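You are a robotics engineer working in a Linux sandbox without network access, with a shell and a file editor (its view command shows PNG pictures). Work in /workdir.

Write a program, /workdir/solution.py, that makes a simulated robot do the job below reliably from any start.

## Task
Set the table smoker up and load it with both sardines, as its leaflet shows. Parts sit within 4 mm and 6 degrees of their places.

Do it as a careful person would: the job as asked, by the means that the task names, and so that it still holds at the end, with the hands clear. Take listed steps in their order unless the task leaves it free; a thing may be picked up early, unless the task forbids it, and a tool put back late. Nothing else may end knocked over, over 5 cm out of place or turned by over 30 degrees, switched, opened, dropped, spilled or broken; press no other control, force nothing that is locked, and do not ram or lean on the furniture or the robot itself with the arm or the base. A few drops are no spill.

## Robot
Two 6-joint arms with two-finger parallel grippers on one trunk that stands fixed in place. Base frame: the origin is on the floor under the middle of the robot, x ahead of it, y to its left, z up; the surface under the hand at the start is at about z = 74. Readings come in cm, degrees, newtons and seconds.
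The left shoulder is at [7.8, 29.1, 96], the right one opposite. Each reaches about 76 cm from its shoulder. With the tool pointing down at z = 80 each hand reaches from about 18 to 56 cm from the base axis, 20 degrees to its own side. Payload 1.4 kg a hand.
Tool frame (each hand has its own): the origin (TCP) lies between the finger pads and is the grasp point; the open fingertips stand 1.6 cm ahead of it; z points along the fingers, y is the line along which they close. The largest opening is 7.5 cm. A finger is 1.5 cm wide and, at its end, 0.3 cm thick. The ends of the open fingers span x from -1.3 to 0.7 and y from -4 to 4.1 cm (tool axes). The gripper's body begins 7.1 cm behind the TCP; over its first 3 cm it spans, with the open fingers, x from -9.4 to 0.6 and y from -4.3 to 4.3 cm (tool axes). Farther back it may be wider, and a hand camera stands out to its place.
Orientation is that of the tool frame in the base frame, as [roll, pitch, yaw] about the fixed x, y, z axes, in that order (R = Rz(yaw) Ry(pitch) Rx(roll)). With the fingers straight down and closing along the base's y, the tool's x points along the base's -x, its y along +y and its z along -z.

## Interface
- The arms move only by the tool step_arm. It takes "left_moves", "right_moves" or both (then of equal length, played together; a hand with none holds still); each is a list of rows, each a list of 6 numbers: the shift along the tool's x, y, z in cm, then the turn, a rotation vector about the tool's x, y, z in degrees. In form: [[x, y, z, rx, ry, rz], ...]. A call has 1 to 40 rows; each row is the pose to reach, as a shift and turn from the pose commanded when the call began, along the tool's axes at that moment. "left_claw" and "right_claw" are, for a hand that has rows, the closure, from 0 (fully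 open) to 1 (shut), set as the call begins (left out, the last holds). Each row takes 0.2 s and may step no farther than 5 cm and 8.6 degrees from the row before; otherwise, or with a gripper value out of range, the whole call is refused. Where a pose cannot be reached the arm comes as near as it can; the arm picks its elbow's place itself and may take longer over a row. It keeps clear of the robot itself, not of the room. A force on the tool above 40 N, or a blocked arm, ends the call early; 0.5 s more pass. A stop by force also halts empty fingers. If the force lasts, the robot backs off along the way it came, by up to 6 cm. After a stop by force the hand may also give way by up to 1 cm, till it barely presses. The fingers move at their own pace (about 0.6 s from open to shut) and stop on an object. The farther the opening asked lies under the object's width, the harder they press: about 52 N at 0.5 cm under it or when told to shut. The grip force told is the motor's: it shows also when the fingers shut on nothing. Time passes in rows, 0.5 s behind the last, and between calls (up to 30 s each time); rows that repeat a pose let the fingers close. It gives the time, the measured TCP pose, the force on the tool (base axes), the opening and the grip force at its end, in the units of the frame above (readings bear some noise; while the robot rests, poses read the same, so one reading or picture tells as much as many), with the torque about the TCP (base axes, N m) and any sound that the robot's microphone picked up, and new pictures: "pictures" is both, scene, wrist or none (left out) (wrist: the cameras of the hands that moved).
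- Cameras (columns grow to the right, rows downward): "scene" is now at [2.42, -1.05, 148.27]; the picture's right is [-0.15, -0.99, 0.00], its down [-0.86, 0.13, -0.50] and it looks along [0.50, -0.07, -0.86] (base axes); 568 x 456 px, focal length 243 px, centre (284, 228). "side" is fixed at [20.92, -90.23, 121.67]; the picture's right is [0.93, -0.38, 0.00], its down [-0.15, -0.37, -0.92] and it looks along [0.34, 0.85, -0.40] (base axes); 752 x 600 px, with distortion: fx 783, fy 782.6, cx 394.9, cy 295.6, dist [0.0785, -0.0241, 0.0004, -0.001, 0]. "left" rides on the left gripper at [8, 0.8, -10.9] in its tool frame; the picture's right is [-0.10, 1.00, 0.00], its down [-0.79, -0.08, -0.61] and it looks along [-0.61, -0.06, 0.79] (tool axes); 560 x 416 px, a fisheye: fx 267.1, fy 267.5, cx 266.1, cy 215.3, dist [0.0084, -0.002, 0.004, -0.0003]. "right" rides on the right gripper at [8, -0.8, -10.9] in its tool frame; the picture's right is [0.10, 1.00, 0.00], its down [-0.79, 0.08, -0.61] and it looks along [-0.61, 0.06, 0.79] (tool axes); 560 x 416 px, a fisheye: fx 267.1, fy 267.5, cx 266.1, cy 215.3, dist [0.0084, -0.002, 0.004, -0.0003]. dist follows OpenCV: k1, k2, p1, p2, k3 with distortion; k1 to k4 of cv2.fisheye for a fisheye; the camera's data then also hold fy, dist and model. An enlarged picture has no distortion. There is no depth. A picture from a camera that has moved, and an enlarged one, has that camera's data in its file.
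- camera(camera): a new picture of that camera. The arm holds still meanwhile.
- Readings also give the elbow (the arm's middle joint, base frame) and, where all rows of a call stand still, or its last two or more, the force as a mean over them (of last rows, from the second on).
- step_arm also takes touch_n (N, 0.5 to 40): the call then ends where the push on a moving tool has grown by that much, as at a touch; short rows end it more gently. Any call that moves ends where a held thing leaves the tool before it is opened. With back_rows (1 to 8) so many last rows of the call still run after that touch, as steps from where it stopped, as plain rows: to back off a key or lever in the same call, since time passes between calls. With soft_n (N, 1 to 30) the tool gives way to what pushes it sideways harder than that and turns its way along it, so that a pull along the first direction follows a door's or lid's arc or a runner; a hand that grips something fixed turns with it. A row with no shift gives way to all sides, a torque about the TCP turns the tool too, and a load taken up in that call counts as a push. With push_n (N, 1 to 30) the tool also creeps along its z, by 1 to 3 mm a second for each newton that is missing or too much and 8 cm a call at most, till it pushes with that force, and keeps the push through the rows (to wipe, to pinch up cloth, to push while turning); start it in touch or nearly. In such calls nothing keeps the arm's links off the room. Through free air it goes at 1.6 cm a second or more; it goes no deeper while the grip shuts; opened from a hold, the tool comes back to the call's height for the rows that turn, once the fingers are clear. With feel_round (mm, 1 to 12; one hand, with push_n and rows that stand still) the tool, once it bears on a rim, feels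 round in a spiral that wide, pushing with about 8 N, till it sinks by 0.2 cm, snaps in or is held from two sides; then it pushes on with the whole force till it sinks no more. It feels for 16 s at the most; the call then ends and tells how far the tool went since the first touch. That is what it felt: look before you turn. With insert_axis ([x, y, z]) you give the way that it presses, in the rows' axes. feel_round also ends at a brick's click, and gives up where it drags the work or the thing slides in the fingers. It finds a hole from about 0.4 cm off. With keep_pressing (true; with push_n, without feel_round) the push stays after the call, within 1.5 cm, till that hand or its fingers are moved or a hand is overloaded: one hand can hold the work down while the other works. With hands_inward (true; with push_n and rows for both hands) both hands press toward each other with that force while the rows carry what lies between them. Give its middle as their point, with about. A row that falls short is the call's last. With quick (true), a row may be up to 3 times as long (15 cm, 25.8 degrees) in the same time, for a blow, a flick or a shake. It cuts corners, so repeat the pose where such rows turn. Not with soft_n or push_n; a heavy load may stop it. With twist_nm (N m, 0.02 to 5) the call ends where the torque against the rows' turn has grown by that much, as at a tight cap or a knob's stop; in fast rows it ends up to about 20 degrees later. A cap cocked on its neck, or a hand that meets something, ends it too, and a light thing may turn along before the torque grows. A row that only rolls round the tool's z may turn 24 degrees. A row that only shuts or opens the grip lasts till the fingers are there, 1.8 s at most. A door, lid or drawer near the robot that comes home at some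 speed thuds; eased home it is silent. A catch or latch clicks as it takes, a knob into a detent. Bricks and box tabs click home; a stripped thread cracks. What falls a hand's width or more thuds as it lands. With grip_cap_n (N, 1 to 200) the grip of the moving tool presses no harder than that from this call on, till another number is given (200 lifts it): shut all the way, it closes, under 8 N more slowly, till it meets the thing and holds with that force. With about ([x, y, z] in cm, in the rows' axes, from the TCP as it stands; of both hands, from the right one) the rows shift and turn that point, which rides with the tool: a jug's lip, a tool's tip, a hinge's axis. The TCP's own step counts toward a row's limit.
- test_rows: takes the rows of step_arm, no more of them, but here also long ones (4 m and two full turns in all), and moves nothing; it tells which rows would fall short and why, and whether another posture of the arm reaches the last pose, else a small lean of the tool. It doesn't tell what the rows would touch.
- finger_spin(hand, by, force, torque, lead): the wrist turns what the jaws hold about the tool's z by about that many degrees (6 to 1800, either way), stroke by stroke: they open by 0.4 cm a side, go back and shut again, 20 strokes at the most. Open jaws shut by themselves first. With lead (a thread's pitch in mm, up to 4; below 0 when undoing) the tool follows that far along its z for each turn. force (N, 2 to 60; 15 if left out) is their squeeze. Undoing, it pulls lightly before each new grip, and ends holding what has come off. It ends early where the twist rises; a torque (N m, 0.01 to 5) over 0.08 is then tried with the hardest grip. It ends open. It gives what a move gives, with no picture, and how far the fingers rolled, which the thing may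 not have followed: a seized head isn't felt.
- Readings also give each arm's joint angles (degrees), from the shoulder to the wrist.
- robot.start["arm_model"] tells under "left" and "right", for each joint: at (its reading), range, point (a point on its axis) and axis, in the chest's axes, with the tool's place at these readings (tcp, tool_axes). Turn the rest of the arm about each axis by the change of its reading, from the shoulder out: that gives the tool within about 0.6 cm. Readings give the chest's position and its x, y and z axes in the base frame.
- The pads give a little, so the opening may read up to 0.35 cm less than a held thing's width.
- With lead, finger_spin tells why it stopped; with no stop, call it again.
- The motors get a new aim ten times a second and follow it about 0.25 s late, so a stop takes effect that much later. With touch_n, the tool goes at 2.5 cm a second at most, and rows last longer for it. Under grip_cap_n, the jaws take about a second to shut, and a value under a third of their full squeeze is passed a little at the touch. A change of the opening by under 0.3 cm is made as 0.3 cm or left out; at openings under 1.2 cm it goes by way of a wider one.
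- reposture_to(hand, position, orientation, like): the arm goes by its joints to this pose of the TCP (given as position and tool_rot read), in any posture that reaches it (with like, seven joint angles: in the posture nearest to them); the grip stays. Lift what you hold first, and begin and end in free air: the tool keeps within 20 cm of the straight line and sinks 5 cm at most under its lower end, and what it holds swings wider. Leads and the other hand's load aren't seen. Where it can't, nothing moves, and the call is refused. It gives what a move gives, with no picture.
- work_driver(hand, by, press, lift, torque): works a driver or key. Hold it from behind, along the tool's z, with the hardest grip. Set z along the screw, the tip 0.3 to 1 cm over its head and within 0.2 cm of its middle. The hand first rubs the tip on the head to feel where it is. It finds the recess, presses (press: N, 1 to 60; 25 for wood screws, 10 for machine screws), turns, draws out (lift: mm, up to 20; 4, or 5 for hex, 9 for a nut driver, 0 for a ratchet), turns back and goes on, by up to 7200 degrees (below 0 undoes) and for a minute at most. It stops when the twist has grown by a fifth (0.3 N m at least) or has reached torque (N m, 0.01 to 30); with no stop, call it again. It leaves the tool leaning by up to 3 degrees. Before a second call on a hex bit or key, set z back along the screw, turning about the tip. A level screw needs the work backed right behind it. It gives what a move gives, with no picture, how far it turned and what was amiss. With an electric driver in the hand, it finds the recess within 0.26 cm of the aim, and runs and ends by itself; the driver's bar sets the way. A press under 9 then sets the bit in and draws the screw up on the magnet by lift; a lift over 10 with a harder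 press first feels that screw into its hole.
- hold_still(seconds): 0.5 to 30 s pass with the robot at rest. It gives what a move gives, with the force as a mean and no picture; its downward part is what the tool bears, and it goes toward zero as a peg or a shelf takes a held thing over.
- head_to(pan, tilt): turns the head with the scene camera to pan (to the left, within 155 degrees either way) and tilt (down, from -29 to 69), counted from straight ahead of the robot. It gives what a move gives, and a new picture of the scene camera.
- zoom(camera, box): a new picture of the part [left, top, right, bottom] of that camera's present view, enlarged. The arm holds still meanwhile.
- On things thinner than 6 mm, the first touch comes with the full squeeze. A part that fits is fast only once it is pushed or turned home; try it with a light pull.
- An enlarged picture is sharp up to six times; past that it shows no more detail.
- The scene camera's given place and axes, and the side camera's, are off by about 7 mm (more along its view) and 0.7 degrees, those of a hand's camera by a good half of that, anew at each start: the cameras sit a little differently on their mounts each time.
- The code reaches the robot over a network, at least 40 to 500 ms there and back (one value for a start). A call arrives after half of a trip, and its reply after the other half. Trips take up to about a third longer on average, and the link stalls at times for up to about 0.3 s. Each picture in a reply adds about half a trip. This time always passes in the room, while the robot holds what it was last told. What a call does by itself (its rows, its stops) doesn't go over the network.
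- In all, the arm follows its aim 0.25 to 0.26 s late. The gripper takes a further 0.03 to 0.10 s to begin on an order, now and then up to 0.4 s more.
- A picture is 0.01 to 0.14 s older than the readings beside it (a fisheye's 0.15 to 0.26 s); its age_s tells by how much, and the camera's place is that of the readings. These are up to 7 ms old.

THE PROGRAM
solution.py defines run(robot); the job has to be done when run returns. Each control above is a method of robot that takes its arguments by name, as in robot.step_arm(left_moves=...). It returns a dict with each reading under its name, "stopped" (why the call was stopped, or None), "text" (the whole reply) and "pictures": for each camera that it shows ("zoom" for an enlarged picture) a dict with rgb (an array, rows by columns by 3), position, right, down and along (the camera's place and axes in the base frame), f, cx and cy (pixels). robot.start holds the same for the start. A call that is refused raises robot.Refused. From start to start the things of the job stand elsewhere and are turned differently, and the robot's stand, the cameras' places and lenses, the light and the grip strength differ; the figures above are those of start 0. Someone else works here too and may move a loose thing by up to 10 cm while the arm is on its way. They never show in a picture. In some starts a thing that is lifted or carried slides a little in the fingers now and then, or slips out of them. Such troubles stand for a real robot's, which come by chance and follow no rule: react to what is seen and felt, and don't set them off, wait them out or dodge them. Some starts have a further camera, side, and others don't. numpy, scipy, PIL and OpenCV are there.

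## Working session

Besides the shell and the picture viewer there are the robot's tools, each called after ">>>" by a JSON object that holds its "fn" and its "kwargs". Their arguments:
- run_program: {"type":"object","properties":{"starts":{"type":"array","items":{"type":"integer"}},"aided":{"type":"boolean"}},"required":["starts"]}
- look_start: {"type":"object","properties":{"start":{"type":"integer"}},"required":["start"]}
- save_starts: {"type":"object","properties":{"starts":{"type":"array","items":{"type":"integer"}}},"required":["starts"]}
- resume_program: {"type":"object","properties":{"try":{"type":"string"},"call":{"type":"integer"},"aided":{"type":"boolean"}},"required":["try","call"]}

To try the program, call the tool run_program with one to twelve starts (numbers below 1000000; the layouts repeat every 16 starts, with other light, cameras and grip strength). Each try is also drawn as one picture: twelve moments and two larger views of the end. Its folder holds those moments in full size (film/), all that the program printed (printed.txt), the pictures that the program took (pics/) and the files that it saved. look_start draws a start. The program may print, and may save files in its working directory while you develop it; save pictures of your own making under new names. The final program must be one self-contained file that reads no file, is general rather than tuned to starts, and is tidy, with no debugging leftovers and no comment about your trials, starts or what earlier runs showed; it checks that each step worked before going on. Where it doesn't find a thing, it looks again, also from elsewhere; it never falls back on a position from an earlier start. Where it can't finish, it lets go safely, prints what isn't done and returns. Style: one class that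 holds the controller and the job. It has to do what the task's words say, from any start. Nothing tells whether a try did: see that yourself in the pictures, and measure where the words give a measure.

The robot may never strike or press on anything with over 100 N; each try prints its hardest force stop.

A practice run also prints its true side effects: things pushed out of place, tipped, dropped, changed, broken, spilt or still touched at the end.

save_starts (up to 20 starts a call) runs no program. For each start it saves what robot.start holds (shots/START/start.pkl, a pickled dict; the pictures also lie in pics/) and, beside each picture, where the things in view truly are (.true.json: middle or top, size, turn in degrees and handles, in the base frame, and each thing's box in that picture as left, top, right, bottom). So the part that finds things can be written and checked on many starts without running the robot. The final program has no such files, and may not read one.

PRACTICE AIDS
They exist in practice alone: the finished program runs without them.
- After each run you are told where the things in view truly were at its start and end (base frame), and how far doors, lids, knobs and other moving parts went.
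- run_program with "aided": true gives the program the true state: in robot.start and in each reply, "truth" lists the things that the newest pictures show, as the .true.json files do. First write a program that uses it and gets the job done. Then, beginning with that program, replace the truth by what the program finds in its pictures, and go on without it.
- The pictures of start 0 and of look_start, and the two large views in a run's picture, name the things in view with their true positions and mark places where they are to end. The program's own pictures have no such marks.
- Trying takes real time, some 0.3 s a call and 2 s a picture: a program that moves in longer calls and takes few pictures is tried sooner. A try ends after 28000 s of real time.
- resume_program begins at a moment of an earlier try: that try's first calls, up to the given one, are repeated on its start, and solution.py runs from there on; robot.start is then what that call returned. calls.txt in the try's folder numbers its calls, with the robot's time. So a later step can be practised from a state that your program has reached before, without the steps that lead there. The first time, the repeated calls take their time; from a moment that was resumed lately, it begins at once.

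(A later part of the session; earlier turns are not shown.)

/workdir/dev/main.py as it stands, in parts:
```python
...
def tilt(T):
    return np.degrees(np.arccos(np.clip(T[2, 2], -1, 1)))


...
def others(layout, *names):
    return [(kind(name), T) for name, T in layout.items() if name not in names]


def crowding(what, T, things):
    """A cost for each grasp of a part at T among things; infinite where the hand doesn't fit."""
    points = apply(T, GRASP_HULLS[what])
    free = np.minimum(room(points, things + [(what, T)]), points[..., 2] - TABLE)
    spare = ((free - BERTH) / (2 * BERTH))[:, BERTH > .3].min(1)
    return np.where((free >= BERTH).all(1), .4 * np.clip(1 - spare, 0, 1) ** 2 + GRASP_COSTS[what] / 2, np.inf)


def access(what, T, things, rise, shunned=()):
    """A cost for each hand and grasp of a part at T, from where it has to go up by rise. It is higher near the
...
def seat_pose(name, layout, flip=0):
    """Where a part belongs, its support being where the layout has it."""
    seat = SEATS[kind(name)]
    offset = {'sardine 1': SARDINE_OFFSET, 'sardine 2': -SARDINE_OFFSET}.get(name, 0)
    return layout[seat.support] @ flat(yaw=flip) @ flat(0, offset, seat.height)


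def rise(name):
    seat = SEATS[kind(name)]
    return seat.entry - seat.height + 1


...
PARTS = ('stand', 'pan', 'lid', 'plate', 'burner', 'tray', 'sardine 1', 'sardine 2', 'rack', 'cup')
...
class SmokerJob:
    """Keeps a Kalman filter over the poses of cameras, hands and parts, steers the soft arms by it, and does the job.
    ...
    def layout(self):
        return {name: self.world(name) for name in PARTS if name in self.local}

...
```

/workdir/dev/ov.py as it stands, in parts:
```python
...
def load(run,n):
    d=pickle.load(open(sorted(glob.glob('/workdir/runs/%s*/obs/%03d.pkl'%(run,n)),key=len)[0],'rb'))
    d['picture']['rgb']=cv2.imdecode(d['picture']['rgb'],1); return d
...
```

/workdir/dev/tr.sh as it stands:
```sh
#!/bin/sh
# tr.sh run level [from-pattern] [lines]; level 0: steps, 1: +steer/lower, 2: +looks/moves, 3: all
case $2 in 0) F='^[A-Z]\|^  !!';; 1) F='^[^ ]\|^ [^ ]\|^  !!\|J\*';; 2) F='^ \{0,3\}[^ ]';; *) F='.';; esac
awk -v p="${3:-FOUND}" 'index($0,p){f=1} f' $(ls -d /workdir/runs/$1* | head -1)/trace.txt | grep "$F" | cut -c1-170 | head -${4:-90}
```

>>> {"fn": "run_program", "kwargs": {"starts": [10,12,13,14,15,5,4,11], "aided": true}}

```text
start 10: the program ran to its end; ended at 788 s after 413 calls; force stops 0; side effects: none; picture: runs/017_start10/film.png
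truly, at the start (base frame, cm): smoker stand middle [59.7, -6.7, 77.7], turned -91.0 degrees; spirit burner middle [46.1, -17.8, 75.8], turned -91.0 degrees; smoke pan middle [59.8, 18.3, 77.9], turned -78.0 degrees; wood chip cup middle [37.5, -17.5, 75.0], turned -79.0 degrees; drip plate middle [57.5, -34.7, 75.7], turned -44.0 degrees; wire rack middle [38.7, -30.8, 75.5], turned -88.0 degrees; sardine middle [36.4, -2.8, 75.2], turned -95.0 degrees; sardine middle [42.0, -3.3, 75.2], turned -95.0 degrees; smoker lid middle [41.8, 17.8, 75.9], turned -104.0 degrees; sardine tray middle [39.2, -3.1, 74.4], turned -95.0 degrees
truly, at the end (base frame, cm): smoker stand middle [51.8, -13.6, 77.7], turned -90.0 degrees; spirit burner middle [51.7, -13.6, 76.4], turned 0.0 degrees; smoke pan middle [51.9, -13.7, 84.1], turned -90.0 degrees; wood chip cup middle [52.0, -13.6, 81.6], turned -80.0 degrees; drip plate middle [52.0, -13.7, 82.3], turned -90.0 degrees; wire rack middle [52.0, -13.7, 85.7], turned 89.0 degrees; sardine middle [36.4, -2.8, 75.2], turned -95.0 degrees; sardine middle [42.0, -3.3, 75.2], turned -95.0 degrees; smoker lid middle [41.8, 17.8, 75.9], turned -104.0 degrees; wall clamp middle [42.4, -53.3, 76.5], turned 0.0 degrees; end wall middle [47.2, -54.0, 78.5], turned -90.0 degrees; wall clamp middle [42.4, -63.7, 76.5], turned 0.0 degrees; end wall middle [47.2, -63.0, 78.5], turned -90.0 degrees; long wall middle [52.0, -58.5, 78.5], turned -90.0 degrees; draining rack middle [49.6, -58.5, 75.0], turned -90.0 degrees; long wall middle [56.8, -58.5, 78.5], turned -90.0 degrees
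done 5 looks 176 real 1714 [(755, 'no hand reaches sardine 1 and its seat'), (755, 'no hand reaches sardine 1 and its seat'), (755, 'no hand reaches sardine 1 and its seat'), (755, 'no hand reaches sardine 1 and its seat'), (755, 'no hand reaches sardine 1 and its seat'), (755, 'Not done: sardine 1, sardine 2, lid')]

start 12: the program ran to its end; ended at 1330 s after 805 calls; force stops 0; side effects: none; picture: runs/017_start12/film.png
truly, at the start (base frame, cm): smoker stand middle [55.0, -5.6, 77.7], turned -99.0 degrees; spirit burner middle [41.8, -15.8, 75.8], turned -71.0 degrees; smoke pan middle [53.1, 23.1, 77.9], turned -73.0 degrees; wood chip cup middle [32.6, -17.0, 75.0], turned -137.0 degrees; drip plate middle [62.9, -29.6, 75.7], turned -110.0 degrees; wire rack middle [42.0, -32.1, 75.5], turned -93.0 degrees; sardine middle [34.2, 1.5, 75.2], turned -92.0 degrees; sardine middle [39.8, 1.3, 75.2], turned -92.0 degrees; smoker lid middle [33.6, 24.1, 75.9], turned -72.0 degrees; sardine tray middle [37.0, 1.4, 74.4], turned -92.0 degrees; wall clamp middle [37.4, -48.3, 76.5], turned 0.0 degrees; end wall middle [42.2, -49.0, 78.5], turned -90.0 degrees
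truly, at the end (base frame, cm): smoker stand middle [49.5, -9.5, 77.7], turned -95.0 degrees; spirit burner middle [49.6, -9.5, 76.4], turned -137.0 degrees; smoke pan middle [49.4, -9.5, 84.1], turned -95.0 degrees; wood chip cup middle [49.4, -9.5, 81.6], turned 114.0 degrees; drip plate middle [49.6, -9.5, 82.3], turned -95.0 degrees; wire rack middle [49.6, -9.5, 85.7], turned -95.0 degrees; sardine middle [52.3, -9.8, 85.4], turned -97.0 degrees; sardine middle [46.8, -9.3, 85.4], turned -95.0 degrees; smoker lid middle [49.4, -9.5, 89.2], turned -95.0 degrees; wall clamp middle [37.4, -48.3, 76.5], turned 0.0 degrees; end wall middle [42.2, -49.0, 78.5], turned -90.0 degrees; wall clamp middle [37.4, -58.7, 76.5], turned 0.0 degrees; long wall middle [47.0, -53.5, 78.5], turned -90.0 degrees; end wall middle [42.2, -58.0, 78.5], turned -90.0 degrees; draining rack middle [44.6, -53.5, 75.0], turned -90.0 degrees; long wall middle [51.8, -53.5, 78.5], turned -90.0 degrees
done 8 looks 315 real 2718 [(38, 'burner is not where it was'), (188, 'stand is not in hand as it was'), (449, 'reseat pan'), (1326, 'The smoker is set up and loaded.')]

start 13: the program ran to its end; ended at 1076 s after 541 calls; force stops 0; side effects: none; picture: runs/017_start13/film.png
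truly, at the start (base frame, cm): smoker stand middle [52.0, 4.6, 77.7], turned -98.0 degrees; spirit burner middle [48.1, -12.6, 75.8], turned 22.0 degrees; smoke pan middle [51.3, 29.4, 77.9], turned -86.0 degrees; wood chip cup middle [29.2, -7.1, 75.0], turned -95.0 degrees; drip plate middle [63.0, -30.8, 75.7], turned -72.0 degrees; wire rack middle [36.1, -23.5, 75.5], turned -84.0 degrees; sardine middle [32.4, 5.9, 75.2], turned -90.0 degrees; sardine middle [38.0, 5.9, 75.2], turned -90.0 degrees; smoker lid middle [35.5, 26.5, 75.9], turned -91.0 degrees; sardine tray middle [35.2, 5.9, 74.4], turned -90.0 degrees; wall clamp middle [37.4, -43.3, 76.5], turned 0.0 degrees; end wall middle [42.2, -44.0, 78.5], turned -90.0 degrees
truly, at the end (base frame, cm): smoker stand middle [48.2, -4.2, 77.7], turned -114.0 degrees; spirit burner middle [48.3, -4.2, 76.4], turned 88.0 degrees; smoke pan middle [48.3, -4.2, 84.1], turned -114.0 degrees; wood chip cup middle [48.3, -4.2, 81.6], turned 177.0 degrees; drip plate middle [48.5, -4.1, 82.3], turned -114.0 degrees; wire rack middle [48.5, -4.1, 85.7], turned -114.0 degrees; sardine middle [50.8, -5.4, 85.4], turned -115.0 degrees; sardine middle [46.0, -3.1, 85.4], turned -115.0 degrees; smoker lid middle [48.3, -4.3, 89.2], turned -114.0 degrees; wall clamp middle [37.4, -43.3, 76.5], turned 0.0 degrees; end wall middle [42.2, -44.0, 78.5], turned -90.0 degrees; wall clamp middle [37.4, -53.7, 76.5], turned 0.0 degrees; end wall middle [42.2, -53.0, 78.5], turned -90.0 degrees; long wall middle [47.0, -48.5, 78.5], turned -90.0 degrees; draining rack middle [44.6, -48.5, 75.0], turned -90.0 degrees; long wall middle [51.8, -48.5, 78.5], turned -90.0 degrees
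done 8 looks 249 real 2088 [(459, 'reseat cup'), (607, 'rack is not where it was'), (745, 'reseat rack'), (1068, 'The smoker is set up and loaded.')]

start 14: the program ran to its end; ended at 1071 s after 574 calls; force stops 0; side effects: none; picture: runs/017_start14/film.png
truly, at the start (base frame, cm): smoker stand middle [52.0, -6.0, 77.7], turned -84.0 degrees; spirit burner middle [40.6, -16.3, 75.8], turned -90.0 degrees; smoke pan middle [55.3, 18.1, 77.9], turned -79.0 degrees; wood chip cup middle [33.3, -21.1, 75.0], turned 170.0 degrees; drip plate middle [55.0, -25.6, 75.7], turned 171.0 degrees; wire rack middle [34.9, -35.8, 75.5], turned -25.0 degrees; sardine middle [32.1, -2.1, 75.2], turned -90.0 degrees; sardine middle [37.7, -2.1, 75.2], turned -90.0 degrees; smoker lid middle [35.3, 17.3, 75.9], turned -89.0 degrees; sardine tray middle [34.9, -2.1, 74.4], turned -90.0 degrees; wall clamp middle [37.4, -53.3, 76.5], turned 0.0 degrees; end wall middle [42.2, -54.0, 78.5], turned -90.0 degrees; long wall middle [47.0, -58.5, 78.5], turned -90.0 degrees
truly, at the end (base frame, cm): smoker stand middle [50.2, -6.1, 77.7], turned -99.0 degrees; spirit burner middle [50.1, -6.0, 76.4], turned -69.0 degrees; smoke pan middle [50.2, -6.2, 84.1], turned -99.0 degrees; wood chip cup middle [50.2, -6.2, 81.6], turned 66.0 degrees; drip plate middle [50.2, -6.2, 82.3], turned -99.0 degrees; wire rack middle [50.3, -6.1, 85.7], turned 81.0 degrees; sardine middle [47.6, -5.7, 85.4], turned -99.0 degrees; sardine middle [53.0, -6.6, 85.4], turned -99.0 degrees; smoker lid middle [50.3, -6.1, 89.2], turned -99.0 degrees; wall clamp middle [37.4, -53.3, 76.5], turned 0.0 degrees; end wall middle [42.2, -54.0, 78.5], turned -90.0 degrees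; long wall middle [47.0, -58.5, 78.5], turned -90.0 degrees; wall clamp middle [37.4, -63.7, 76.5], turned 0.0 degrees; end wall middle [42.2, -63.0, 78.5], turned -90.0 degrees; draining rack middle [44.6, -58.5, 75.0], turned -90.0 degrees; long wall middle [51.8, -58.5, 78.5], turned -90.0 degrees
done 8 looks 242 real 2156 [(409, 'right  10 (right hand): held thing left tool; '), (974, 'right  8 (right hand): held thing left tool; c'), (1064, 'The smoker is set up and loaded.')]

start 15: the program ran to its end; ended at 918 s after 485 calls; force stops 0; side effects: none; picture: runs/017_start15/film.png
truly, at the start (base frame, cm): smoker stand middle [54.2, 1.4, 77.7], turned -180.0 degrees; spirit burner middle [43.1, -11.6, 75.8], turned 19.0 degrees; smoke pan middle [52.1, 24.0, 77.9], turned -92.0 degrees; wood chip cup middle [31.8, -11.1, 75.0], turned 33.0 degrees; drip plate middle [54.1, -24.7, 75.7], turned -82.0 degrees; wire rack middle [36.2, -29.5, 75.5], turned -65.0 degrees; sardine middle [29.6, 5.5, 75.2], turned -90.0 degrees; sardine middle [35.2, 5.5, 75.2], turned -90.0 degrees; smoker lid middle [33.9, 25.5, 75.9], turned -93.0 degrees; wall clamp middle [37.4, -48.3, 76.5], turned 0.0 degrees; end wall middle [42.2, -49.0, 78.5], turned -90.0 degrees; wall clamp middle [37.4, -58.7, 76.5], turned 0.0 degrees; end wall middle [42.2, -58.0, 78.5], turned -90.0 degrees; long wall middle [47.0, -53.5, 78.5], turned -90.0 degrees; draining rack middle [44.6, -53.5, 75.0], turned -90.0 degrees; sardine tray middle [32.4, 5.5, 74.4], turned -90.0 degrees
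truly, at the end (base frame, cm): smoker stand middle [44.1, -6.5, 77.7], turned -105.0 degrees; spirit burner middle [44.1, -6.5, 76.4], turned 103.0 degrees; smoke pan middle [44.1, -6.7, 84.1], turned -105.0 degrees; wood chip cup middle [44.1, -6.6, 81.6], turned -34.0 degrees; drip plate middle [44.2, -6.9, 82.3], turned -105.0 degrees; wire rack middle [44.3, -6.9, 85.7], turned 75.0 degrees; sardine middle [46.9, -7.5, 85.4], turned -105.0 degrees; sardine middle [41.6, -6.0, 85.4], turned -105.0 degrees; smoker lid middle [44.1, -6.7, 89.2], turned -105.0 degrees; wall clamp middle [37.4, -48.3, 76.5], turned 0.0 degrees; end wall middle [42.2, -49.0, 78.5], turned -90.0 degrees; wall clamp middle [37.4, -58.7, 76.5], turned 0.0 degrees; long wall middle [47.0, -53.5, 78.5], turned -90.0 degrees; end wall middle [42.2, -58.0, 78.5], turned -90.0 degrees; draining rack middle [44.6, -53.5, 75.0], turned -90.0 degrees; long wall middle [51.8, -53.5, 78.5], turned -90.0 degrees
done 8 looks 212 real 1885 [(912, 'The smoker is set up and loaded.')]

start 5: the program ran to its end; ended at 869 s after 400 calls; force stops 0; side effects: none; picture: runs/017_start5/film.png
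truly, at the start (base frame, cm): smoker stand middle [52.0, 5.3, 77.7], turned -82.0 degrees; spirit burner middle [37.8, -9.2, 75.8], turned 150.0 degrees; smoke pan middle [48.9, 29.2, 77.9], turned -88.0 degrees; wood chip cup middle [26.2, -4.3, 75.0], turned -155.0 degrees; drip plate middle [50.3, -24.8, 75.7], turned -22.0 degrees; wire rack middle [30.3, -25.1, 75.5], turned -5.0 degrees; sardine middle [30.1, 8.7, 75.2], turned -92.0 degrees; sardine middle [35.7, 8.6, 75.2], turned -92.0 degrees; smoker lid middle [29.2, 28.1, 75.9], turned -88.0 degrees; sardine tray middle [32.9, 8.7, 74.4], turned -92.0 degrees; wall clamp middle [32.4, -43.3, 76.5], turned 0.0 degrees; end wall middle [37.2, -44.0, 78.5], turned -90.0 degrees
truly, at the end (base frame, cm): smoker stand middle [44.1, -5.4, 77.7], turned -112.0 degrees; spirit burner middle [44.0, -5.4, 76.4], turned -172.0 degrees; smoke pan middle [44.2, -5.4, 84.1], turned -112.0 degrees; wood chip cup middle [44.3, -5.4, 81.6], turned 90.0 degrees; drip plate middle [44.3, -5.4, 82.3], turned 68.0 degrees; wire rack middle [44.1, -5.2, 85.7], turned -112.0 degrees; sardine middle [46.9, -6.4, 85.4], turned -113.0 degrees; sardine middle [35.6, 8.6, 75.2], turned -92.0 degrees; smoker lid middle [29.2, 28.1, 75.9], turned -88.0 degrees; wall clamp middle [32.4, -43.3, 76.5], turned 0.0 degrees; end wall middle [37.2, -44.0, 78.5], turned -90.0 degrees; long wall middle [42.0, -48.5, 78.5], turned -90.0 degrees; wall clamp middle [32.4, -53.7, 76.5], turned 0.0 degrees; end wall middle [37.2, -53.0, 78.5], turned -90.0 degrees; draining rack middle [39.6, -48.5, 75.0], turned -90.0 degrees; long wall middle [46.8, -48.5, 78.5], turned -90.0 degrees
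done 6 looks 185 real 1714 [(836, 'no hand reaches sardine 2 and its seat'), (836, 'no hand reaches sardine 2 and its seat'), (836, 'no hand reaches sardine 2 and its seat'), (836, 'no hand reaches sardine 2 and its seat'), (836, 'no hand reaches sardine 2 and its seat'), (836, 'Not done: sardine 2, lid')]

start 4: the program ran to its end; ended at 708 s after 359 calls; force stops 0; side effects: none; picture: runs/017_start4/film.png
truly, at the start (base frame, cm): smoker stand middle [55.1, 2.7, 77.7], turned 179.0 degrees; spirit burner middle [46.9, -9.7, 75.8], turned -128.0 degrees; smoke pan middle [56.1, 24.6, 77.9], turned -89.0 degrees; wood chip cup middle [31.5, -12.7, 75.0], turned 39.0 degrees; drip plate middle [60.3, -26.1, 75.7], turned -94.0 degrees; wire rack middle [33.8, -30.1, 75.5], turned -100.0 degrees; sardine middle [30.8, 1.1, 75.2], turned -86.0 degrees; sardine middle [36.4, 1.5, 75.2], turned -86.0 degrees; smoker lid middle [40.0, 21.9, 75.9], turned -92.0 degrees; sardine tray middle [33.6, 1.3, 74.4], turned -86.0 degrees; wall clamp middle [37.4, -48.3, 76.5], turned 0.0 degrees; end wall middle [42.2, -49.0, 78.5], turned -90.0 degrees
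truly, at the end (base frame, cm): smoker stand middle [48.4, -6.0, 77.7], turned -105.0 degrees; spirit burner middle [48.4, -5.9, 76.4], turned -7.0 degrees; smoke pan middle [48.3, -6.0, 84.1], turned -105.0 degrees; wood chip cup middle [48.4, -6.0, 81.6], turned -42.0 degrees; drip plate middle [48.5, -6.1, 82.3], turned -105.0 degrees; wire rack middle [48.1, -6.1, 85.7], turned -105.0 degrees; sardine middle [30.8, 1.1, 75.2], turned -86.0 degrees; sardine middle [36.4, 1.5, 75.2], turned -86.0 degrees; smoker lid middle [40.0, 21.9, 75.9], turned -92.0 degrees; wall clamp middle [37.4, -48.3, 76.5], turned 0.0 degrees; end wall middle [42.2, -49.0, 78.5], turned -90.0 degrees; wall clamp middle [37.4, -58.7, 76.5], turned 0.0 degrees; end wall middle [42.2, -58.0, 78.5], turned -90.0 degrees; long wall middle [47.0, -53.5, 78.5], turned -90.0 degrees; draining rack middle [44.6, -53.5, 75.0], turned -90.0 degrees; long wall middle [51.8, -53.5, 78.5], turned -90.0 degrees
done 5 looks 168 real 1525 [(668, 'no hand reaches sardine 1 and its seat'), (668, 'no hand reaches sardine 1 and its seat'), (668, 'no hand reaches sardine 1 and its seat'), (668, 'no hand reaches sardine 1 and its seat'), (668, 'no hand reaches sardine 1 and its seat'), (668, 'Not done: sardine 1, sardine 2, lid')]

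start 11: the program ran to its end; ended at 1538 s after 750 calls; force stops 0; side effects: none; picture: runs/017_start11/film.png
truly, at the start (base frame, cm): smoker stand middle [62.3, -0.5, 77.7], turned -87.0 degrees; spirit burner middle [46.4, -11.7, 75.8], turned -91.0 degrees; smoke pan middle [54.7, 23.9, 77.9], turned -93.0 degrees; wood chip cup middle [37.2, -12.9, 75.0], turned -75.0 degrees; drip plate middle [61.6, -24.4, 75.7], turned -89.0 degrees; wire rack middle [39.7, -28.8, 75.5], turned -82.0 degrees; sardine middle [42.1, 1.9, 75.2], turned -84.0 degrees; sardine middle [47.6, 2.4, 75.2], turned -84.0 degrees; smoker lid middle [38.5, 22.5, 75.9], turned -83.0 degrees; sardine tray middle [44.8, 2.2, 74.4], turned -84.0 degrees; wall clamp middle [42.4, -48.3, 76.5], turned 0.0 degrees; end wall middle [47.2, -49.0, 78.5], turned -90.0 degrees
truly, at the end (base frame, cm): smoker stand middle [55.8, -12.7, 77.7], turned -177.0 degrees; spirit burner middle [55.7, -12.7, 76.4], turned -119.0 degrees; smoke pan middle [53.6, -12.9, 83.3], turned 2.0 degrees; wood chip cup middle [53.1, -12.9, 80.9], turned -155.0 degrees; drip plate middle [54.3, -12.9, 81.2], turned 2.0 degrees; wire rack middle [54.0, -12.8, 84.7], turned 1.0 degrees; sardine middle [42.1, 1.9, 75.2], turned -84.0 degrees; sardine middle [47.6, 2.4, 75.2], turned -84.0 degrees; smoker lid middle [38.5, 22.5, 75.9], turned -83.0 degrees; wall clamp middle [42.4, -48.3, 76.5], turned 0.0 degrees; end wall middle [47.2, -49.0, 78.5], turned -90.0 degrees; wall clamp middle [42.4, -58.7, 76.5], turned 0.0 degrees; end wall middle [47.2, -58.0, 78.5], turned -90.0 degrees; long wall middle [52.0, -53.5, 78.5], turned -90.0 degrees; draining rack middle [49.6, -53.5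, 75.0], turned -90.0 degrees; long wall middle [56.8, -53.5, 78.5], turned -90.0 degrees
done 4 looks 320 real 2944 [(175, 'put plate'), (292, 'right  6 (right hand): arm was blocked; comman'), (430, 'put pan'), (1091, 'right hand does not get where it should'), (1147, 'reseat rack'), (1213, 'pan is not where it was'), (1309, 'not found: pan, plate'), (1372, 'not found: pan, plate'), (1423, 'not found: pan, plate'), (1477, 'not found: pan, plate'), (1529, 'not found: pan, plate'), (1538, 'Not done: rack, sardine 1, sardine 2, lid')]
```

```bash
cd /workdir; sh dev/tr.sh 017_start11 0 | cut -c1-120; sh dev/tr.sh 017_start11 1 "PICK rack" 60 | cut -c1-130
```

```text
FOUND sta[64 -1]92 pan[56 24]86 lid[40 22]97 pla[63 -25]91 bur[47 -12]0 tra[46 2]95 sar[49 2]-84 sar[43 1]-84 rac[41 -29
PICK burner right lean 45 [0.0 0.0 1.8] side 135 t=4
SEAT burner far [63.5 -1.0 74.6] strain 0.3
SEATED burner [.07 .01 .05 .00] true [-0.1 0.1 0.0 0.0 0.0] err[.06 -.05 -.01 -.00]
PICK plate right lean 30 [0.0 0.0 3.0] side -179 t=112
PUT plate [56.0 -28.0 74.0] 180
ARRANGED [63.3 -0.9] 93 -> [63.1 -0.8] 92
PICK stand right lean 45 [0.0 0.0 0.9] side -163 t=208
TROUBLE the right hand was stopped: stopped in row 6 (right hand): the arm was blocked; the comman
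PICK stand right lean 30 [0.0 0.0 0.9] side -162 t=308
ARRANGED [59.9 -10.4] 33 -> [56.3 -13.1] 3
PICK pan left lean 10 [0.0 5.7 6.6] side 86 t=380
PUT pan [56.0 22.0 74.0] 120
PICK pan left lean 50 [2.0 -5.7 6.6] side 119 t=466
SEAT pan far [56.2 -13.0 80.2] strain 0.3
SEATED pan [.20 .00 .30 .56] true [0.1 -0.0 -0.0 0.0 0.0] err[.08 .00 .00 .56]
PICK cup right lean 30 [0.0 0.0 1.4] side -105 t=625
SEAT cup far [56.4 -13.0 80.6] strain 0.0
SEATED cup [.11 .01 .14 .00] true [-0.0 -0.0 -0.0 0.0 0.0] err[.09 .05 -.01 .00]
PICK plate right lean 30 [0.0 0.0 3.0] side -180 t=778
SEAT plate far [56.4 -13.0 80.7] strain 0.0
SEATED plate [.02 .03 .11 .11] true [-0.1 0.0 0.0 0.0 0.0] err[.07 -.01 .03 .11]
PICK rack right lean 30 [0.0 0.0 2.0] side 98 t=890
SEAT rack far [56.3 -12.9 84.3] strain 0.0
TROUBLE the right hand does not get where it should
PICK rack right lean 30 [0.0 0.0 2.0] side -177 t=1108
SEAT rack NEAR [56.1 -13.3 84.3] strain 0.0
TROUBLE the pan is not where it was
FOUND rac[53 -13]4 missing {'pan', 'plate'}
TROUBLE not found: pan, plate
FOUND rac[55 -13]-0 missing {'pan', 'plate'}
TROUBLE not found: pan, plate
FOUND  missing {'pan', 'plate'}
TROUBLE not found: pan, plate
FOUND  missing {'pan', 'plate'}
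TROUBLE not found: pan, plate
FOUND  missing {'pan', 'plate'}
TROUBLE not found: pan, plate
TROUBLE Not done: rack, sardine 1, sardine 2, lid
END
PICK rack right lean 30 [0.0 0.0 2.0] side 98 t=890
 steer right 2 [.07 .00] side 0.08 z[-.12 -.02]
 lower right 0.1 4 [-.06 .03] side 0.08 z[-.09 .01] F [-2 0 4]
SEAT rack far [56.3 -12.9 84.3] strain 0.0
 steer rack 2 [.03 .01] side 0.06 z[.03 .22]
 lower rack 0.7 15 [-.06 -.07] side 0.10 z[.59 .71] F [-1 -0 6]
   #202 r racJ*63 pan*58 [-.02 .23 .00][-8.0 -0.4 -0.3] 
   #203 s pan*68 sta*89 racJ*73 handJ* [-.42 -.49 -.27][6.6 -1.1 0.4] err[.61 -.30 .62]0.2
   #204 r racJ*91 pan*54 sta*84 [-.03 .01 .78][-9.7 -0.7 -0.7] 
   #205 s pan*76 sta*86 racJ*69 handJ* [-.71 -.66 .18][0.5 0.0 -0.3] err[-.55 -.69 .23]-0.2
 steer rack 21 [-.41 .03] side 0.43 z[-1.20 .20]
 lower rack 0.1 0 [-.41 .03] side 0.43 z[-.62 .78] F [1 3 -4]
   #209 s pan*75 sta*86 racJ*70 handJ* [.19 .08 -.34][1.4 -0.1 -0.9] err[-.34 .06 .46]0.7
   #212 r racJ*88 pan*53 sta*64 [-.06 .05 .21][-2.7 -0.3 -0.3] 
   #214 r rac*87 pan*46 staJ*64 [-.02 .02 .02][-0.2 -0.2 -0.1] 
   #215 s panJ*72 staJ*88 racJ*76 handJ* [.33 .01 -.20][0.9 -0.3 0.2] err[-.80 -.72 .31]1.9
 steer rack 21 [-.61 -.57] side 0.98 z[-1.95 1.52]
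 lower rack 0.1 4 [-.60 -.26] side 0.81 z[-1.57 1.86] F [6 4 5]
   #217 s panJ*63 sta*84 racJ*77 handJ* [-.17 .44 .13][0.1 -0.2 -0.5] err[-.28 -.28 -.34]2.2
TROUBLE the right hand does not get where it should
 lower right 0.0 2 [.18 .00] side 0.20 z[7.67 7.69] F [2 3 5]
   #226 s racJ*87 [-.03 .06 .47][0.1 3.5 -1.4] 
PICK rack right lean 30 [0.0 0.0 2.0] side -177 t=1108
 steer right 1 [.11 -.06] side 0.13 z[-.31 -.27]
 lower right 0.1 4 [.09 -.05] side 0.12 z[-.37 -.28] F [-3 -1 2]
SEAT rack NEAR [56.1 -13.3 84.3] strain 0.0
   #235 r rac*67 pan*67 handJ* [-.00 .00 .01][-0.1 -0.1 -0.1] 
   #236 s pan*49 sta*89 racJ*55 handJ* [-.25 -.76 .10][-2.9 0.0 -0.4] err[-.54 -.23 .36]-0.6
   #239 r rac*64 pan*60 handJ* [.02 -.01 -.00][-0.1 0.0 -0.0] 
   #240 s pan*52 sta*85 racJ*60 handJ* [-.19 -.40 -.19][-2.2 -0.2 -0.0] err[-.21 -.13 .75]0.6
 steer rack 8 [-.14 -.05] side 0.21 z[-.11 .32]
 lower rack 0.1 4 [-.16 -.03] side 0.17 z[.05 .33] F [-11 -3 -0]
   #242 s pan*46 sta*84 racJ*64 handJ* [-.15 .05 .07][-2.8 0.4 -0.6] err[-.32 -.17 .58]0.1
   #243 r racJ*71 pan*60 [-.06 .23 .64][-4.4 -0.1 -0.3] 
   #245 r rac*71 panJ*61 [-.02 .01 .01][-0.1 0.1 -0.0] 
TROUBLE the pan is not where it was
 lower right 0.0 5 [.08 -.01] side 0.10 z[5.58 5.66] F [-8 -2 2]
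   #256 s pla 29 pan 30 racJ*58 [.12 .52 -.60][-5.4 3.5 -1.7] 
   #267 r sta 27 rac*64 handJ* [.03 -.02 -.00][0.0 -0.5 -0.2] 
FOUND rac[53 -13]4 missing {'pan', 'plate'}
TROUBLE not found: pan, plate
   #274 s pla 15 pan 30 racJ*55 [-.41 -.07 .05][2.7 3.5 1.1] 
FOUND rac[55 -13]-0 missing {'pan', 'plate'}
TROUBLE not found: pan, plate
   #287 s pan 28 racJ*70 [-.15 -.02 -.07][1.3 -2.0 1.7] 
FOUND  missing {'pan', 'plate'}
TROUBLE not found: pan, plate
FOUND  missing {'pan', 'plate'}
TROUBLE not found: pan, plate
FOUND  missing {'pan', 'plate'}
TROUBLE not found: pan, plate
TROUBLE Not done: rack, sardine 1, sardine 2, lid
END
```

```bash
cd /workdir/dev; export OMP_NUM_THREADS=1; cat > st3.py <<'EOF'
import sys,glob,pickle
from main import *
def job(run,n=None):
    fs=sorted(glob.glob('/workdir/runs/%s/obs/*.pkl'%run)); d=pickle.load(open(fs[-1 if n is None else n-1],'rb'))
    j=SmokerJob.__new__(SmokerJob); j.__dict__.update(pickle.loads(d['state']))
    frames = ('scene', 'left', 'right', 'left camera', 'right camera') + PARTS
    j.slot = {name: slice(6 * index, 6 * index + 6) for index, name in enumerate(frames)}
    return j
if __name__=='__main__':
  for run,name in (('017_start10','sardine 1'),('017_start4','sardine 1'),('017_start5','sardine 2')):
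    j=job(run); L=j.layout(); th=others(L,name)
    print(run,'rack',j.local['rack'][:3,3].round(2),round(tilt(j.local['rack']),2),'fish',L[name][:3,3].round(2),round(tilt(L[name]),1),'tray',L['tray'][:3,3].round(2),j.unsure)
    print(' pick',crowding('sardine',L[name],th).min(), access('sardine',L[name],th,3).min())
    for fl in (0,180):
        g=seat_pose(name,L,fl); print(' place',crowding('sardine',g,th).min(),access('sardine',g,th,rise(name)).min())
EOF
python3 st3.py
```

```text
017_start10 rack [ 0.04 -0.04  4.07] 0.26 fish [41.83 -3.66 74.42] 3.4 tray [38.97 -3.36 74.06] set()
 pick inf inf
 place 0.0 0.037531928203546255
 place 0.0 2.416728382457801
017_start4 rack [-0.07  0.23  4.06] 0.08 fish [30.72  1.33 74.24] 6.3 tray [33.36  1.58 73.98] set()
 pick inf inf
 place 0.0 0.05555555555555555
 place 0.0 0.2534690786144963
017_start5 rack [ 0.15 -0.08  4.1 ] 0.07 fish [35.22  8.85 74.49] 4.9 tray [32.36  9.   74.07] set()
 pick inf inf
 place 0.0 0.019795590626934527
 place 0.0 0.013888888888888888
```

```bash
cd /workdir; sh dev/tr.sh 017_start11 3 "SEAT rack far" 75 | cut -c1-140; cd dev;  export OMP_NUM_THREADS=1; python3 ov.py 017_start11 a.png c2 k1 200 201 202 203 204 205
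```

```text
SEAT rack far [56.3 -12.9 84.3] strain 0.0
  move r 41 dq [9.6 16.8 -57.0 11.4 22.7 -78.1] qerr [-0.1 -0.2 0.3 -0.4 0.3 0.2] err [.03 .08 .06] F [-11 -5 -3]
   #196 r rac*63 [-.01 -.02 .06][0.5 -0.0 0.1] 
   #197 s pan*81 sta*88 rac*68 [.13 .07 .06][-0.7 0.4 0.6] err[.21 -.15 .25]-0.2
  move r 5 dq [0.5 -5.3 13.7 -12.9 0.5 -0.5] qerr [-0.1 0.8 -0.9 1.1 -0.1 0.0] err [-.08 -.11 -.38] F [9 3 1]
   #198 r rac*65 pan*93 [.01 -.01 .02][0.2 0.0 0.0] 
   #199 s pan*80 sta*89 rac*66 [.02 .03 .02][-0.0 -0.1 0.2] err[.19 -.11 .32]-0.1
     drive r 3 dq [0.4 0.3 0.0 -0.7 -0.8 -0.1] qerr [0.2 -0.3 1.2 -0.8 -0.3 0.0] err [-.21 -.03 -.37] F [-2 -1 -0]
      -> [.21 .04] side 0.21 z[-.55 -.15]
     drive r 3 dq [0.0 -0.3 0.0 -0.4 0.0 -0.1] qerr [-0.0 -0.1 -0.1 0.0 0.0 0.0] err [.04 -.00 .12] F [4 2 -2]
      -> [-.04 -.02] side 0.05 z[.07 .19]
   #200 r rac*68 pan*95 [.00 -.00 .01][0.2 0.0 0.0] 
   #201 s pan*78 sta*90 rac*67 [-.03 .02 .02][-0.0 -0.2 0.0] err[.23 -.02 .33]0.2
 steer rack 2 [.03 .01] side 0.06 z[.03 .22]
     drive r 3 dq [0.0 0.7 0.0 -0.3 0.0 0.2] qerr [0.1 -0.4 0.2 -0.6 -0.2 -0.0] err [.18 .09 .31] F [0 -0 3]
      -> [-.22 -.11] side 0.25 z[.30 .37]
     drive r 3 dq [0.0 0.3 0.0 0.4 -0.1 0.0] qerr [-0.0 0.2 -0.0 -0.1 -0.1 -0.0] err [.04 -.03 -.15] F [-4 -2 -0]
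      -> [-.04 .03] side 0.06 z[-.30 .04]
     drive r 3 dq [0.0 0.7 0.0 -0.2 0.1 0.0] qerr [0.0 -0.5 0.1 -0.7 -0.0 0.0] err [.25 .10 .47] F [-4 -2 1]
      -> [-.32 -.12] side 0.35 z[.43 .58]
     drive r 3 dq [0.0 0.4 0.0 0.6 0.0 0.0] qerr [0.0 -0.4 -0.0 -0.6 -0.0 0.0] err [.26 .11 .47] F [1 -1 3]
      -> [-.32 -.13] side 0.35 z[.43 .58]
     drive r 3 dq [0.0 0.4 0.0 0.6 0.0 0.0] qerr [0.0 -0.4 0.0 -0.6 -0.0 0.0] err [.26 .11 .45] F [-3 -1 3]
      -> [-.32 -.14] side 0.36 z[.41 .56]
     drive r 3 dq [0.0 0.0 2.3 -1.8 0.0 0.0] qerr [-0.0 0.1 -0.1 -2.9 -0.5 -0.0] err [1.14 .27 .49] F [-1 -1 5]
      -> [-1.27 -.31] side 1.34 z[.18 .88]
     drive r 3 dq [0.0 0.0 0.0 2.9 0.4 0.0] qerr [0.0 0.0 -0.1 -2.8 -0.5 -0.1] err [1.09 .27 .49] F [1 0 5]
      -> [-1.23 -.30] side 1.30 z[.18 .86]
     drive r 3 dq [0.0 0.0 0.0 2.9 0.4 0.1] qerr [0.0 0.0 -0.0 -2.7 -0.4 -0.1] err [1.06 .27 .47] F [1 1 4]
      -> [-1.20 -.30] side 1.27 z[.18 .83]
     drive r 3 dq [0.0 0.0 1.4 1.1 0.4 0.1] qerr [0.0 0.0 -1.0 -1.5 -0.4 -0.1] err [1.01 .28 .83] F [4 3 6]
      -> [-1.12 -.30] side 1.19 z[.56 1.19]
     drive r 3 dq [0.0 0.4 0.0 2.5 0.3 0.0] qerr [0.0 -0.4 0.1 -2.3 -0.4 0.0] err [.86 .24 .65] F [2 1 5]
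      -> [-.99 -.26] side 1.05 z[.45 1.00]
     drive r 3 dq [0.0 0.3 0.0 2.2 0.3 0.0] qerr [-0.0 -0.4 0.0 -1.5 -0.2 -0.0] err [.62 .16 .57] F [0 1 4]
      -> [-.72 -.19] side 0.76 z[.43 .83]
     drive r 3 dq [0.0 0.0 2.3 -1.0 0.2 0.0] qerr [-0.0 0.0 -0.0 -1.8 -0.1 -0.0] err [.66 .21 .29] F [3 2 6]
      -> [-.73 -.23] side 0.78 z[.08 .56]
     drive r 3 dq [0.0 0.0 0.0 1.7 0.1 0.0] qerr [0.0 -0.0 0.1 -0.2 -0.0 0.1] err [.04 .05 .02] F [2 1 5]
      -> [-.04 -.06] side 0.08 z[-.03 .10]
     drive r 3 dq [0.0 0.7 0.0 -0.2 -0.1 0.0] qerr [-0.1 -0.7 0.0 0.0 0.0 -0.1] err [.09 -.06 .59] F [-4 -2 6]
      -> [-.12 .05] side 0.14 z[.54 .67]
     drive r 3 dq [0.0 1.0 0.0 -0.2 0.2 0.1] qerr [0.1 -1.0 0.2 0.1 -0.0 -0.0] err [.01 .06 .78] F [-1 -0 6]
      -> [-.06 -.07] side 0.10 z[.74 .86]
 lower rack 0.7 15 [-.06 -.07] side 0.10 z[.59 .71] F [-1 -0 6]
     drive r 3 dq [0.0 0.7 0.0 0.0 -0.1 0.0] qerr [0.0 -0.6 -0.1 0.0 -0.1 0.0] err [.11 .05 .61] F [0 -1 7]
      -> [-.10 -.04] side 0.12 z[.60 .73]
     drive r 3 dq [0.0 0.7 0.0 0.0 0.0 0.0] qerr [0.0 -0.7 0.1 -0.1 -0.1 0.0] err [.08 .00 .58] F [-4 -1 5]
      -> [-.09 -.01] side 0.10 z[.55 .70]
     drive r 3 dq [0.0 0.7 0.0 0.0 0.1 0.0] qerr [0.0 -0.6 -0.0 0.0 0.1 0.0] err [.05 .10 .56] F [-4 -2 5]
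      -> [-.04 -.11] side 0.12 z[.53 .67]
     drive r 3 dq [0.0 0.6 0.0 0.0 -0.2 -0.1] qerr [-0.0 -0.5 -0.0 0.0 -0.0 -0.0] err [.09 -.01 .48] F [-3 -1 6]
      -> [-.07 .01] side 0.08 z[.44 .63]
     drive r 3 dq [0.0 0.5 0.0 0.0 0.1 0.0] qerr [0.0 -0.6 0.0 0.0 0.2 -0.1] err [.03 .08 .48] F [-2 -1 8]
      -> [-.02 -.09] side 0.11 z[.43 .61]
     drive r 3 dq [0.0 0.5 0.0 0.0 -0.2 0.1] qerr [-0.0 -0.5 0.0 0.0 0.0 0.1] err [.06 -.00 .46] F [-5 -2 7]
      -> [-.03 .00] side 0.05 z[.41 .61]
     drive r 3 dq [0.0 0.6 0.0 -0.2 0.0 0.0] qerr [-0.0 -0.6 -0.0 0.2 -0.0 0.1] err [.02 -.03 .49] F [-5 -2 8]
      -> [-.05 .03] side 0.10 z[.40 .60]
   #202 r racJ*63 pan*58 [-.02 .23 .00][-8.0 -0.4 -0.3] 
   #203 s pan*68 sta*89 racJ*73 handJ* [-.42 -.49 -.27][6.6 -1.1 0.4] err[.61 -.30 .62]0.2
     drive r 3 dq [-1.9 8.2 -14.9 16.4 4.7 0.6] qerr [0.2 -0.2 -0.4 2.0 0.2 -0.2] err [-.64 .04 .27] F [-5 -1 6]
      -> [1.21 .12] side 1.26 z[-.27 1.13]
     drive r 3 dq [0.0 5.3 -8.6 4.7 -0.8 -0.1] qerr [-0.1 -0.5 0.5 1.7 0.7 -0.1] err [-.84 -.19 .09] F [-8 -2 4]
      -> [1.06 .23] side 1.11 z[-.20 .15]
     drive r 3 dq [0.0 1.7 -2.9 0.0 -0.4 0.0] qerr [0.0 0.2 -0.6 2.5 0.3 0.1] err [-.85 -.19 -.07] F [-11 -2 4]
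      -> [.97 .21] side 1.00 z[-.27 .02]
     drive r 3 dq [0.0 0.0 0.0 -2.1 -0.3 0.0] qerr [-0.0 0.5 -1.0 2.7 0.4 -0.1] err [-.81 -.17 -.11] F [-5 -1 7]
      -> [.93 .19] side 0.96 z[-.29 .06]
     drive r 3 dq [0.0 0.0 0.0 -2.0 -0.4 0.0] qerr [-0.0 -0.2 0.4 1.7 0.3 0.1] err [-.82 -.19 -.14] F [-8 -1 6]
      -> [.92 .21] side 0.95 z[-.31 .02]
     drive r 3 dq [0.0 0.0 0.0 -2.0 -0.3 0.0] qerr [0.0 0.0 -0.0 1.9 0.2 0.0] err [-.78 -.17 -.11] F [-2 1 8]
      -> [.88 .19] side 0.91 z[-.28 .01]
     drive r 3 dq [0.0 0.0 0.0 -1.9 -0.3 0.0] qerr [-0.0 0.2 -0.4 2.1 0.3 -0.0] err [-.73 -.17 -.09] F [-3 -0 8]
      -> [.83 .18] side 0.85 z[-.26 .03]
```

View /workdir/v/a.png

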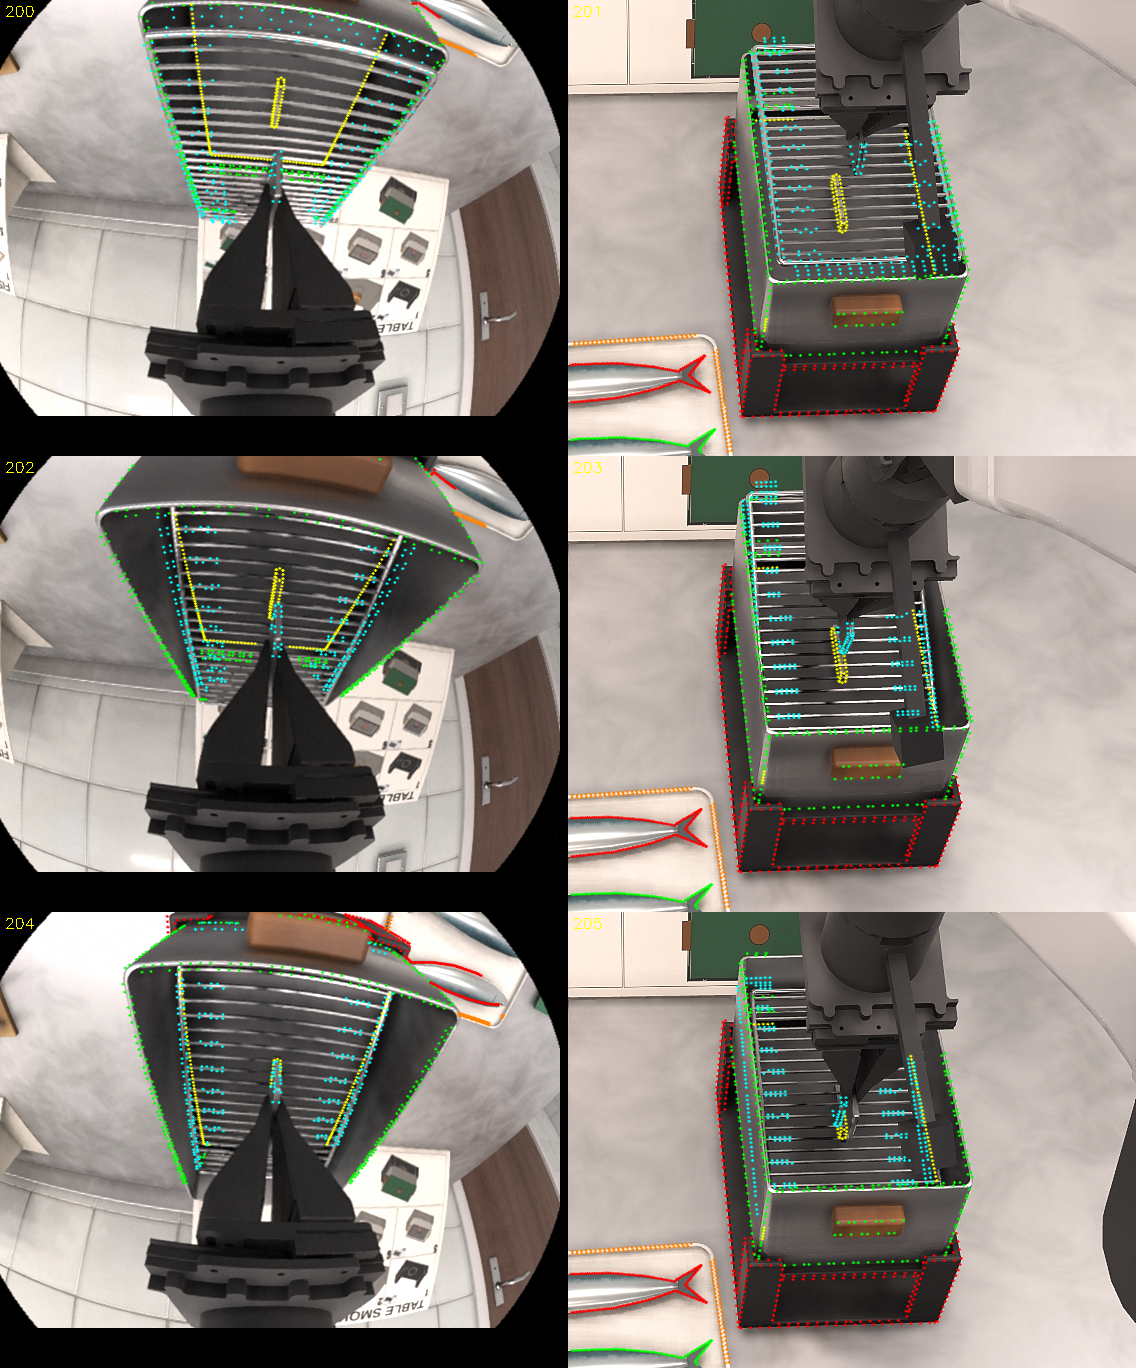

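```bash
cd /workdir; sh dev/tr.sh 017_start11 2 "PICK rack" 18 | cut -c1-140; cd dev;  export OMP_NUM_THREADS=1; python3 ov.py 017_start11 a.png c2 k1.3 194 195 196 196r; for r in /workdir/runs/01[47]*; do echo $(basename $r) $(awk '/^PICK rack/{f=1} /^SEATED rack/{f=0} f' $r/trace.txt | grep -o "^   #[0-9]* [lr] .*racJ\?\*[0-9]*" | grep -o "racJ\?\*[0-9]*" | sed 's/rac//;s/\*//' | tr '\n' ' '); done
```

```text
PICK rack right lean 30 [0.0 0.0 2.0] side 98 t=890
  move r 25 dq [28.1 21.4 5.8 -28.2 -32.3 111.4] qerr [-0.0 0.3 0.5 -0.2 0.3 0.1] err [-.31 .03 -.41] F [0 -1 2]
  grip right 2.8 -> 2.82 0.2
   #190 r rac*77 [-.64 -.58 -.80][3.1 -0.9 -1.0] 
  move r 7 dq [-0.7 5.1 2.5 -7.0 2.7 -0.3] qerr [-0.0 0.1 -0.0 -0.1 -0.3 -0.1] err [.02 -.09 -.02] F [-0 1 2]
   #191 r rac*75 [-.09 -.01 .14][0.1 -0.1 0.1] 
   #192 r rac*80 [.05 .05 .14][0.6 0.2 0.4] 
   #193 r rac*80 [-.03 -.04 .04][0.2 0.1 0.0] 
 steer right 2 [.07 .00] side 0.08 z[-.12 -.02]
 lower right 0.1 4 [-.06 .03] side 0.08 z[-.09 .01] F [-2 0 4]
   #194 r rac*73 [-.04 -.08 -.01][0.3 0.1 -0.1] 
  grip right 0.0 -> 0.34 54.9
  move r 9 dq [-0.0 -5.1 -2.0 7.1 0.0 -0.0] qerr [0.1 -0.4 -1.0 1.0 0.1 -0.0] err [.34 .13 .57] F [0 0 -4]
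   #195 r rac*70 [-.00 .06 .16][-1.4 -0.5 -0.1] 
SEAT rack far [56.3 -12.9 84.3] strain 0.0
  move r 41 dq [9.6 16.8 -57.0 11.4 22.7 -78.1] qerr [-0.1 -0.2 0.3 -0.4 0.3 0.2] err [.03 .08 .06] F [-11 -5 -3]
   #196 r rac*63 [-.01 -.02 .06][0.5 -0.0 0.1] 
   #197 s pan*81 sta*88 rac*68 [.13 .07 .06][-0.7 0.4 0.6] err[.21 -.15 .25]-0.2
014_start4 72 78 77 77 69 75 J64 68 68 78 79 80 86
014_start43 78 79 83 80 77 66 69 67 72 67 67 71 65 73 65 77 76 85
014_start5 78 76 78 76 75 74 78 79 83 85 89
014_start6 66 70 75 68 79 78 73 74 82 81 83
014_start7 60 65 65 62 76 74 70 67 83 83 82
014_start9 66 65 J73 75 73 64 72 62 68 65 79 79 79 80
017_start10 82 86 82 76 77 J71 72 73 65 76 67 70 73 72 66 76 66 78 78 J85
017_start11 77 75 80 80 73 70 63 65 68 J63 J91 80 75 74 J88 87 89 78 89 77 77 73 74 75 67 72 64 67 J71 71 59 64
017_start12 J76 71 66 68 63 74 73 65 66 68 68 66 61 64 71 76 77 83
017_start13 J80 79 76 78 75 77 76 73 70 79 80 76 J84 82 80 78 77 78 81 78 78 76 J83
017_start14 82 77 78 74 77 68 73 69 78 78 79
017_start15 77 81 79 78 73 71 77 79 77 71 85 85 84
017_start4 75 79 82 77 77 66 73 76 80 76 83 81 82 80 77
017_start5 76 78 79 75 78 72 68 69 73 74 78 77 90
```

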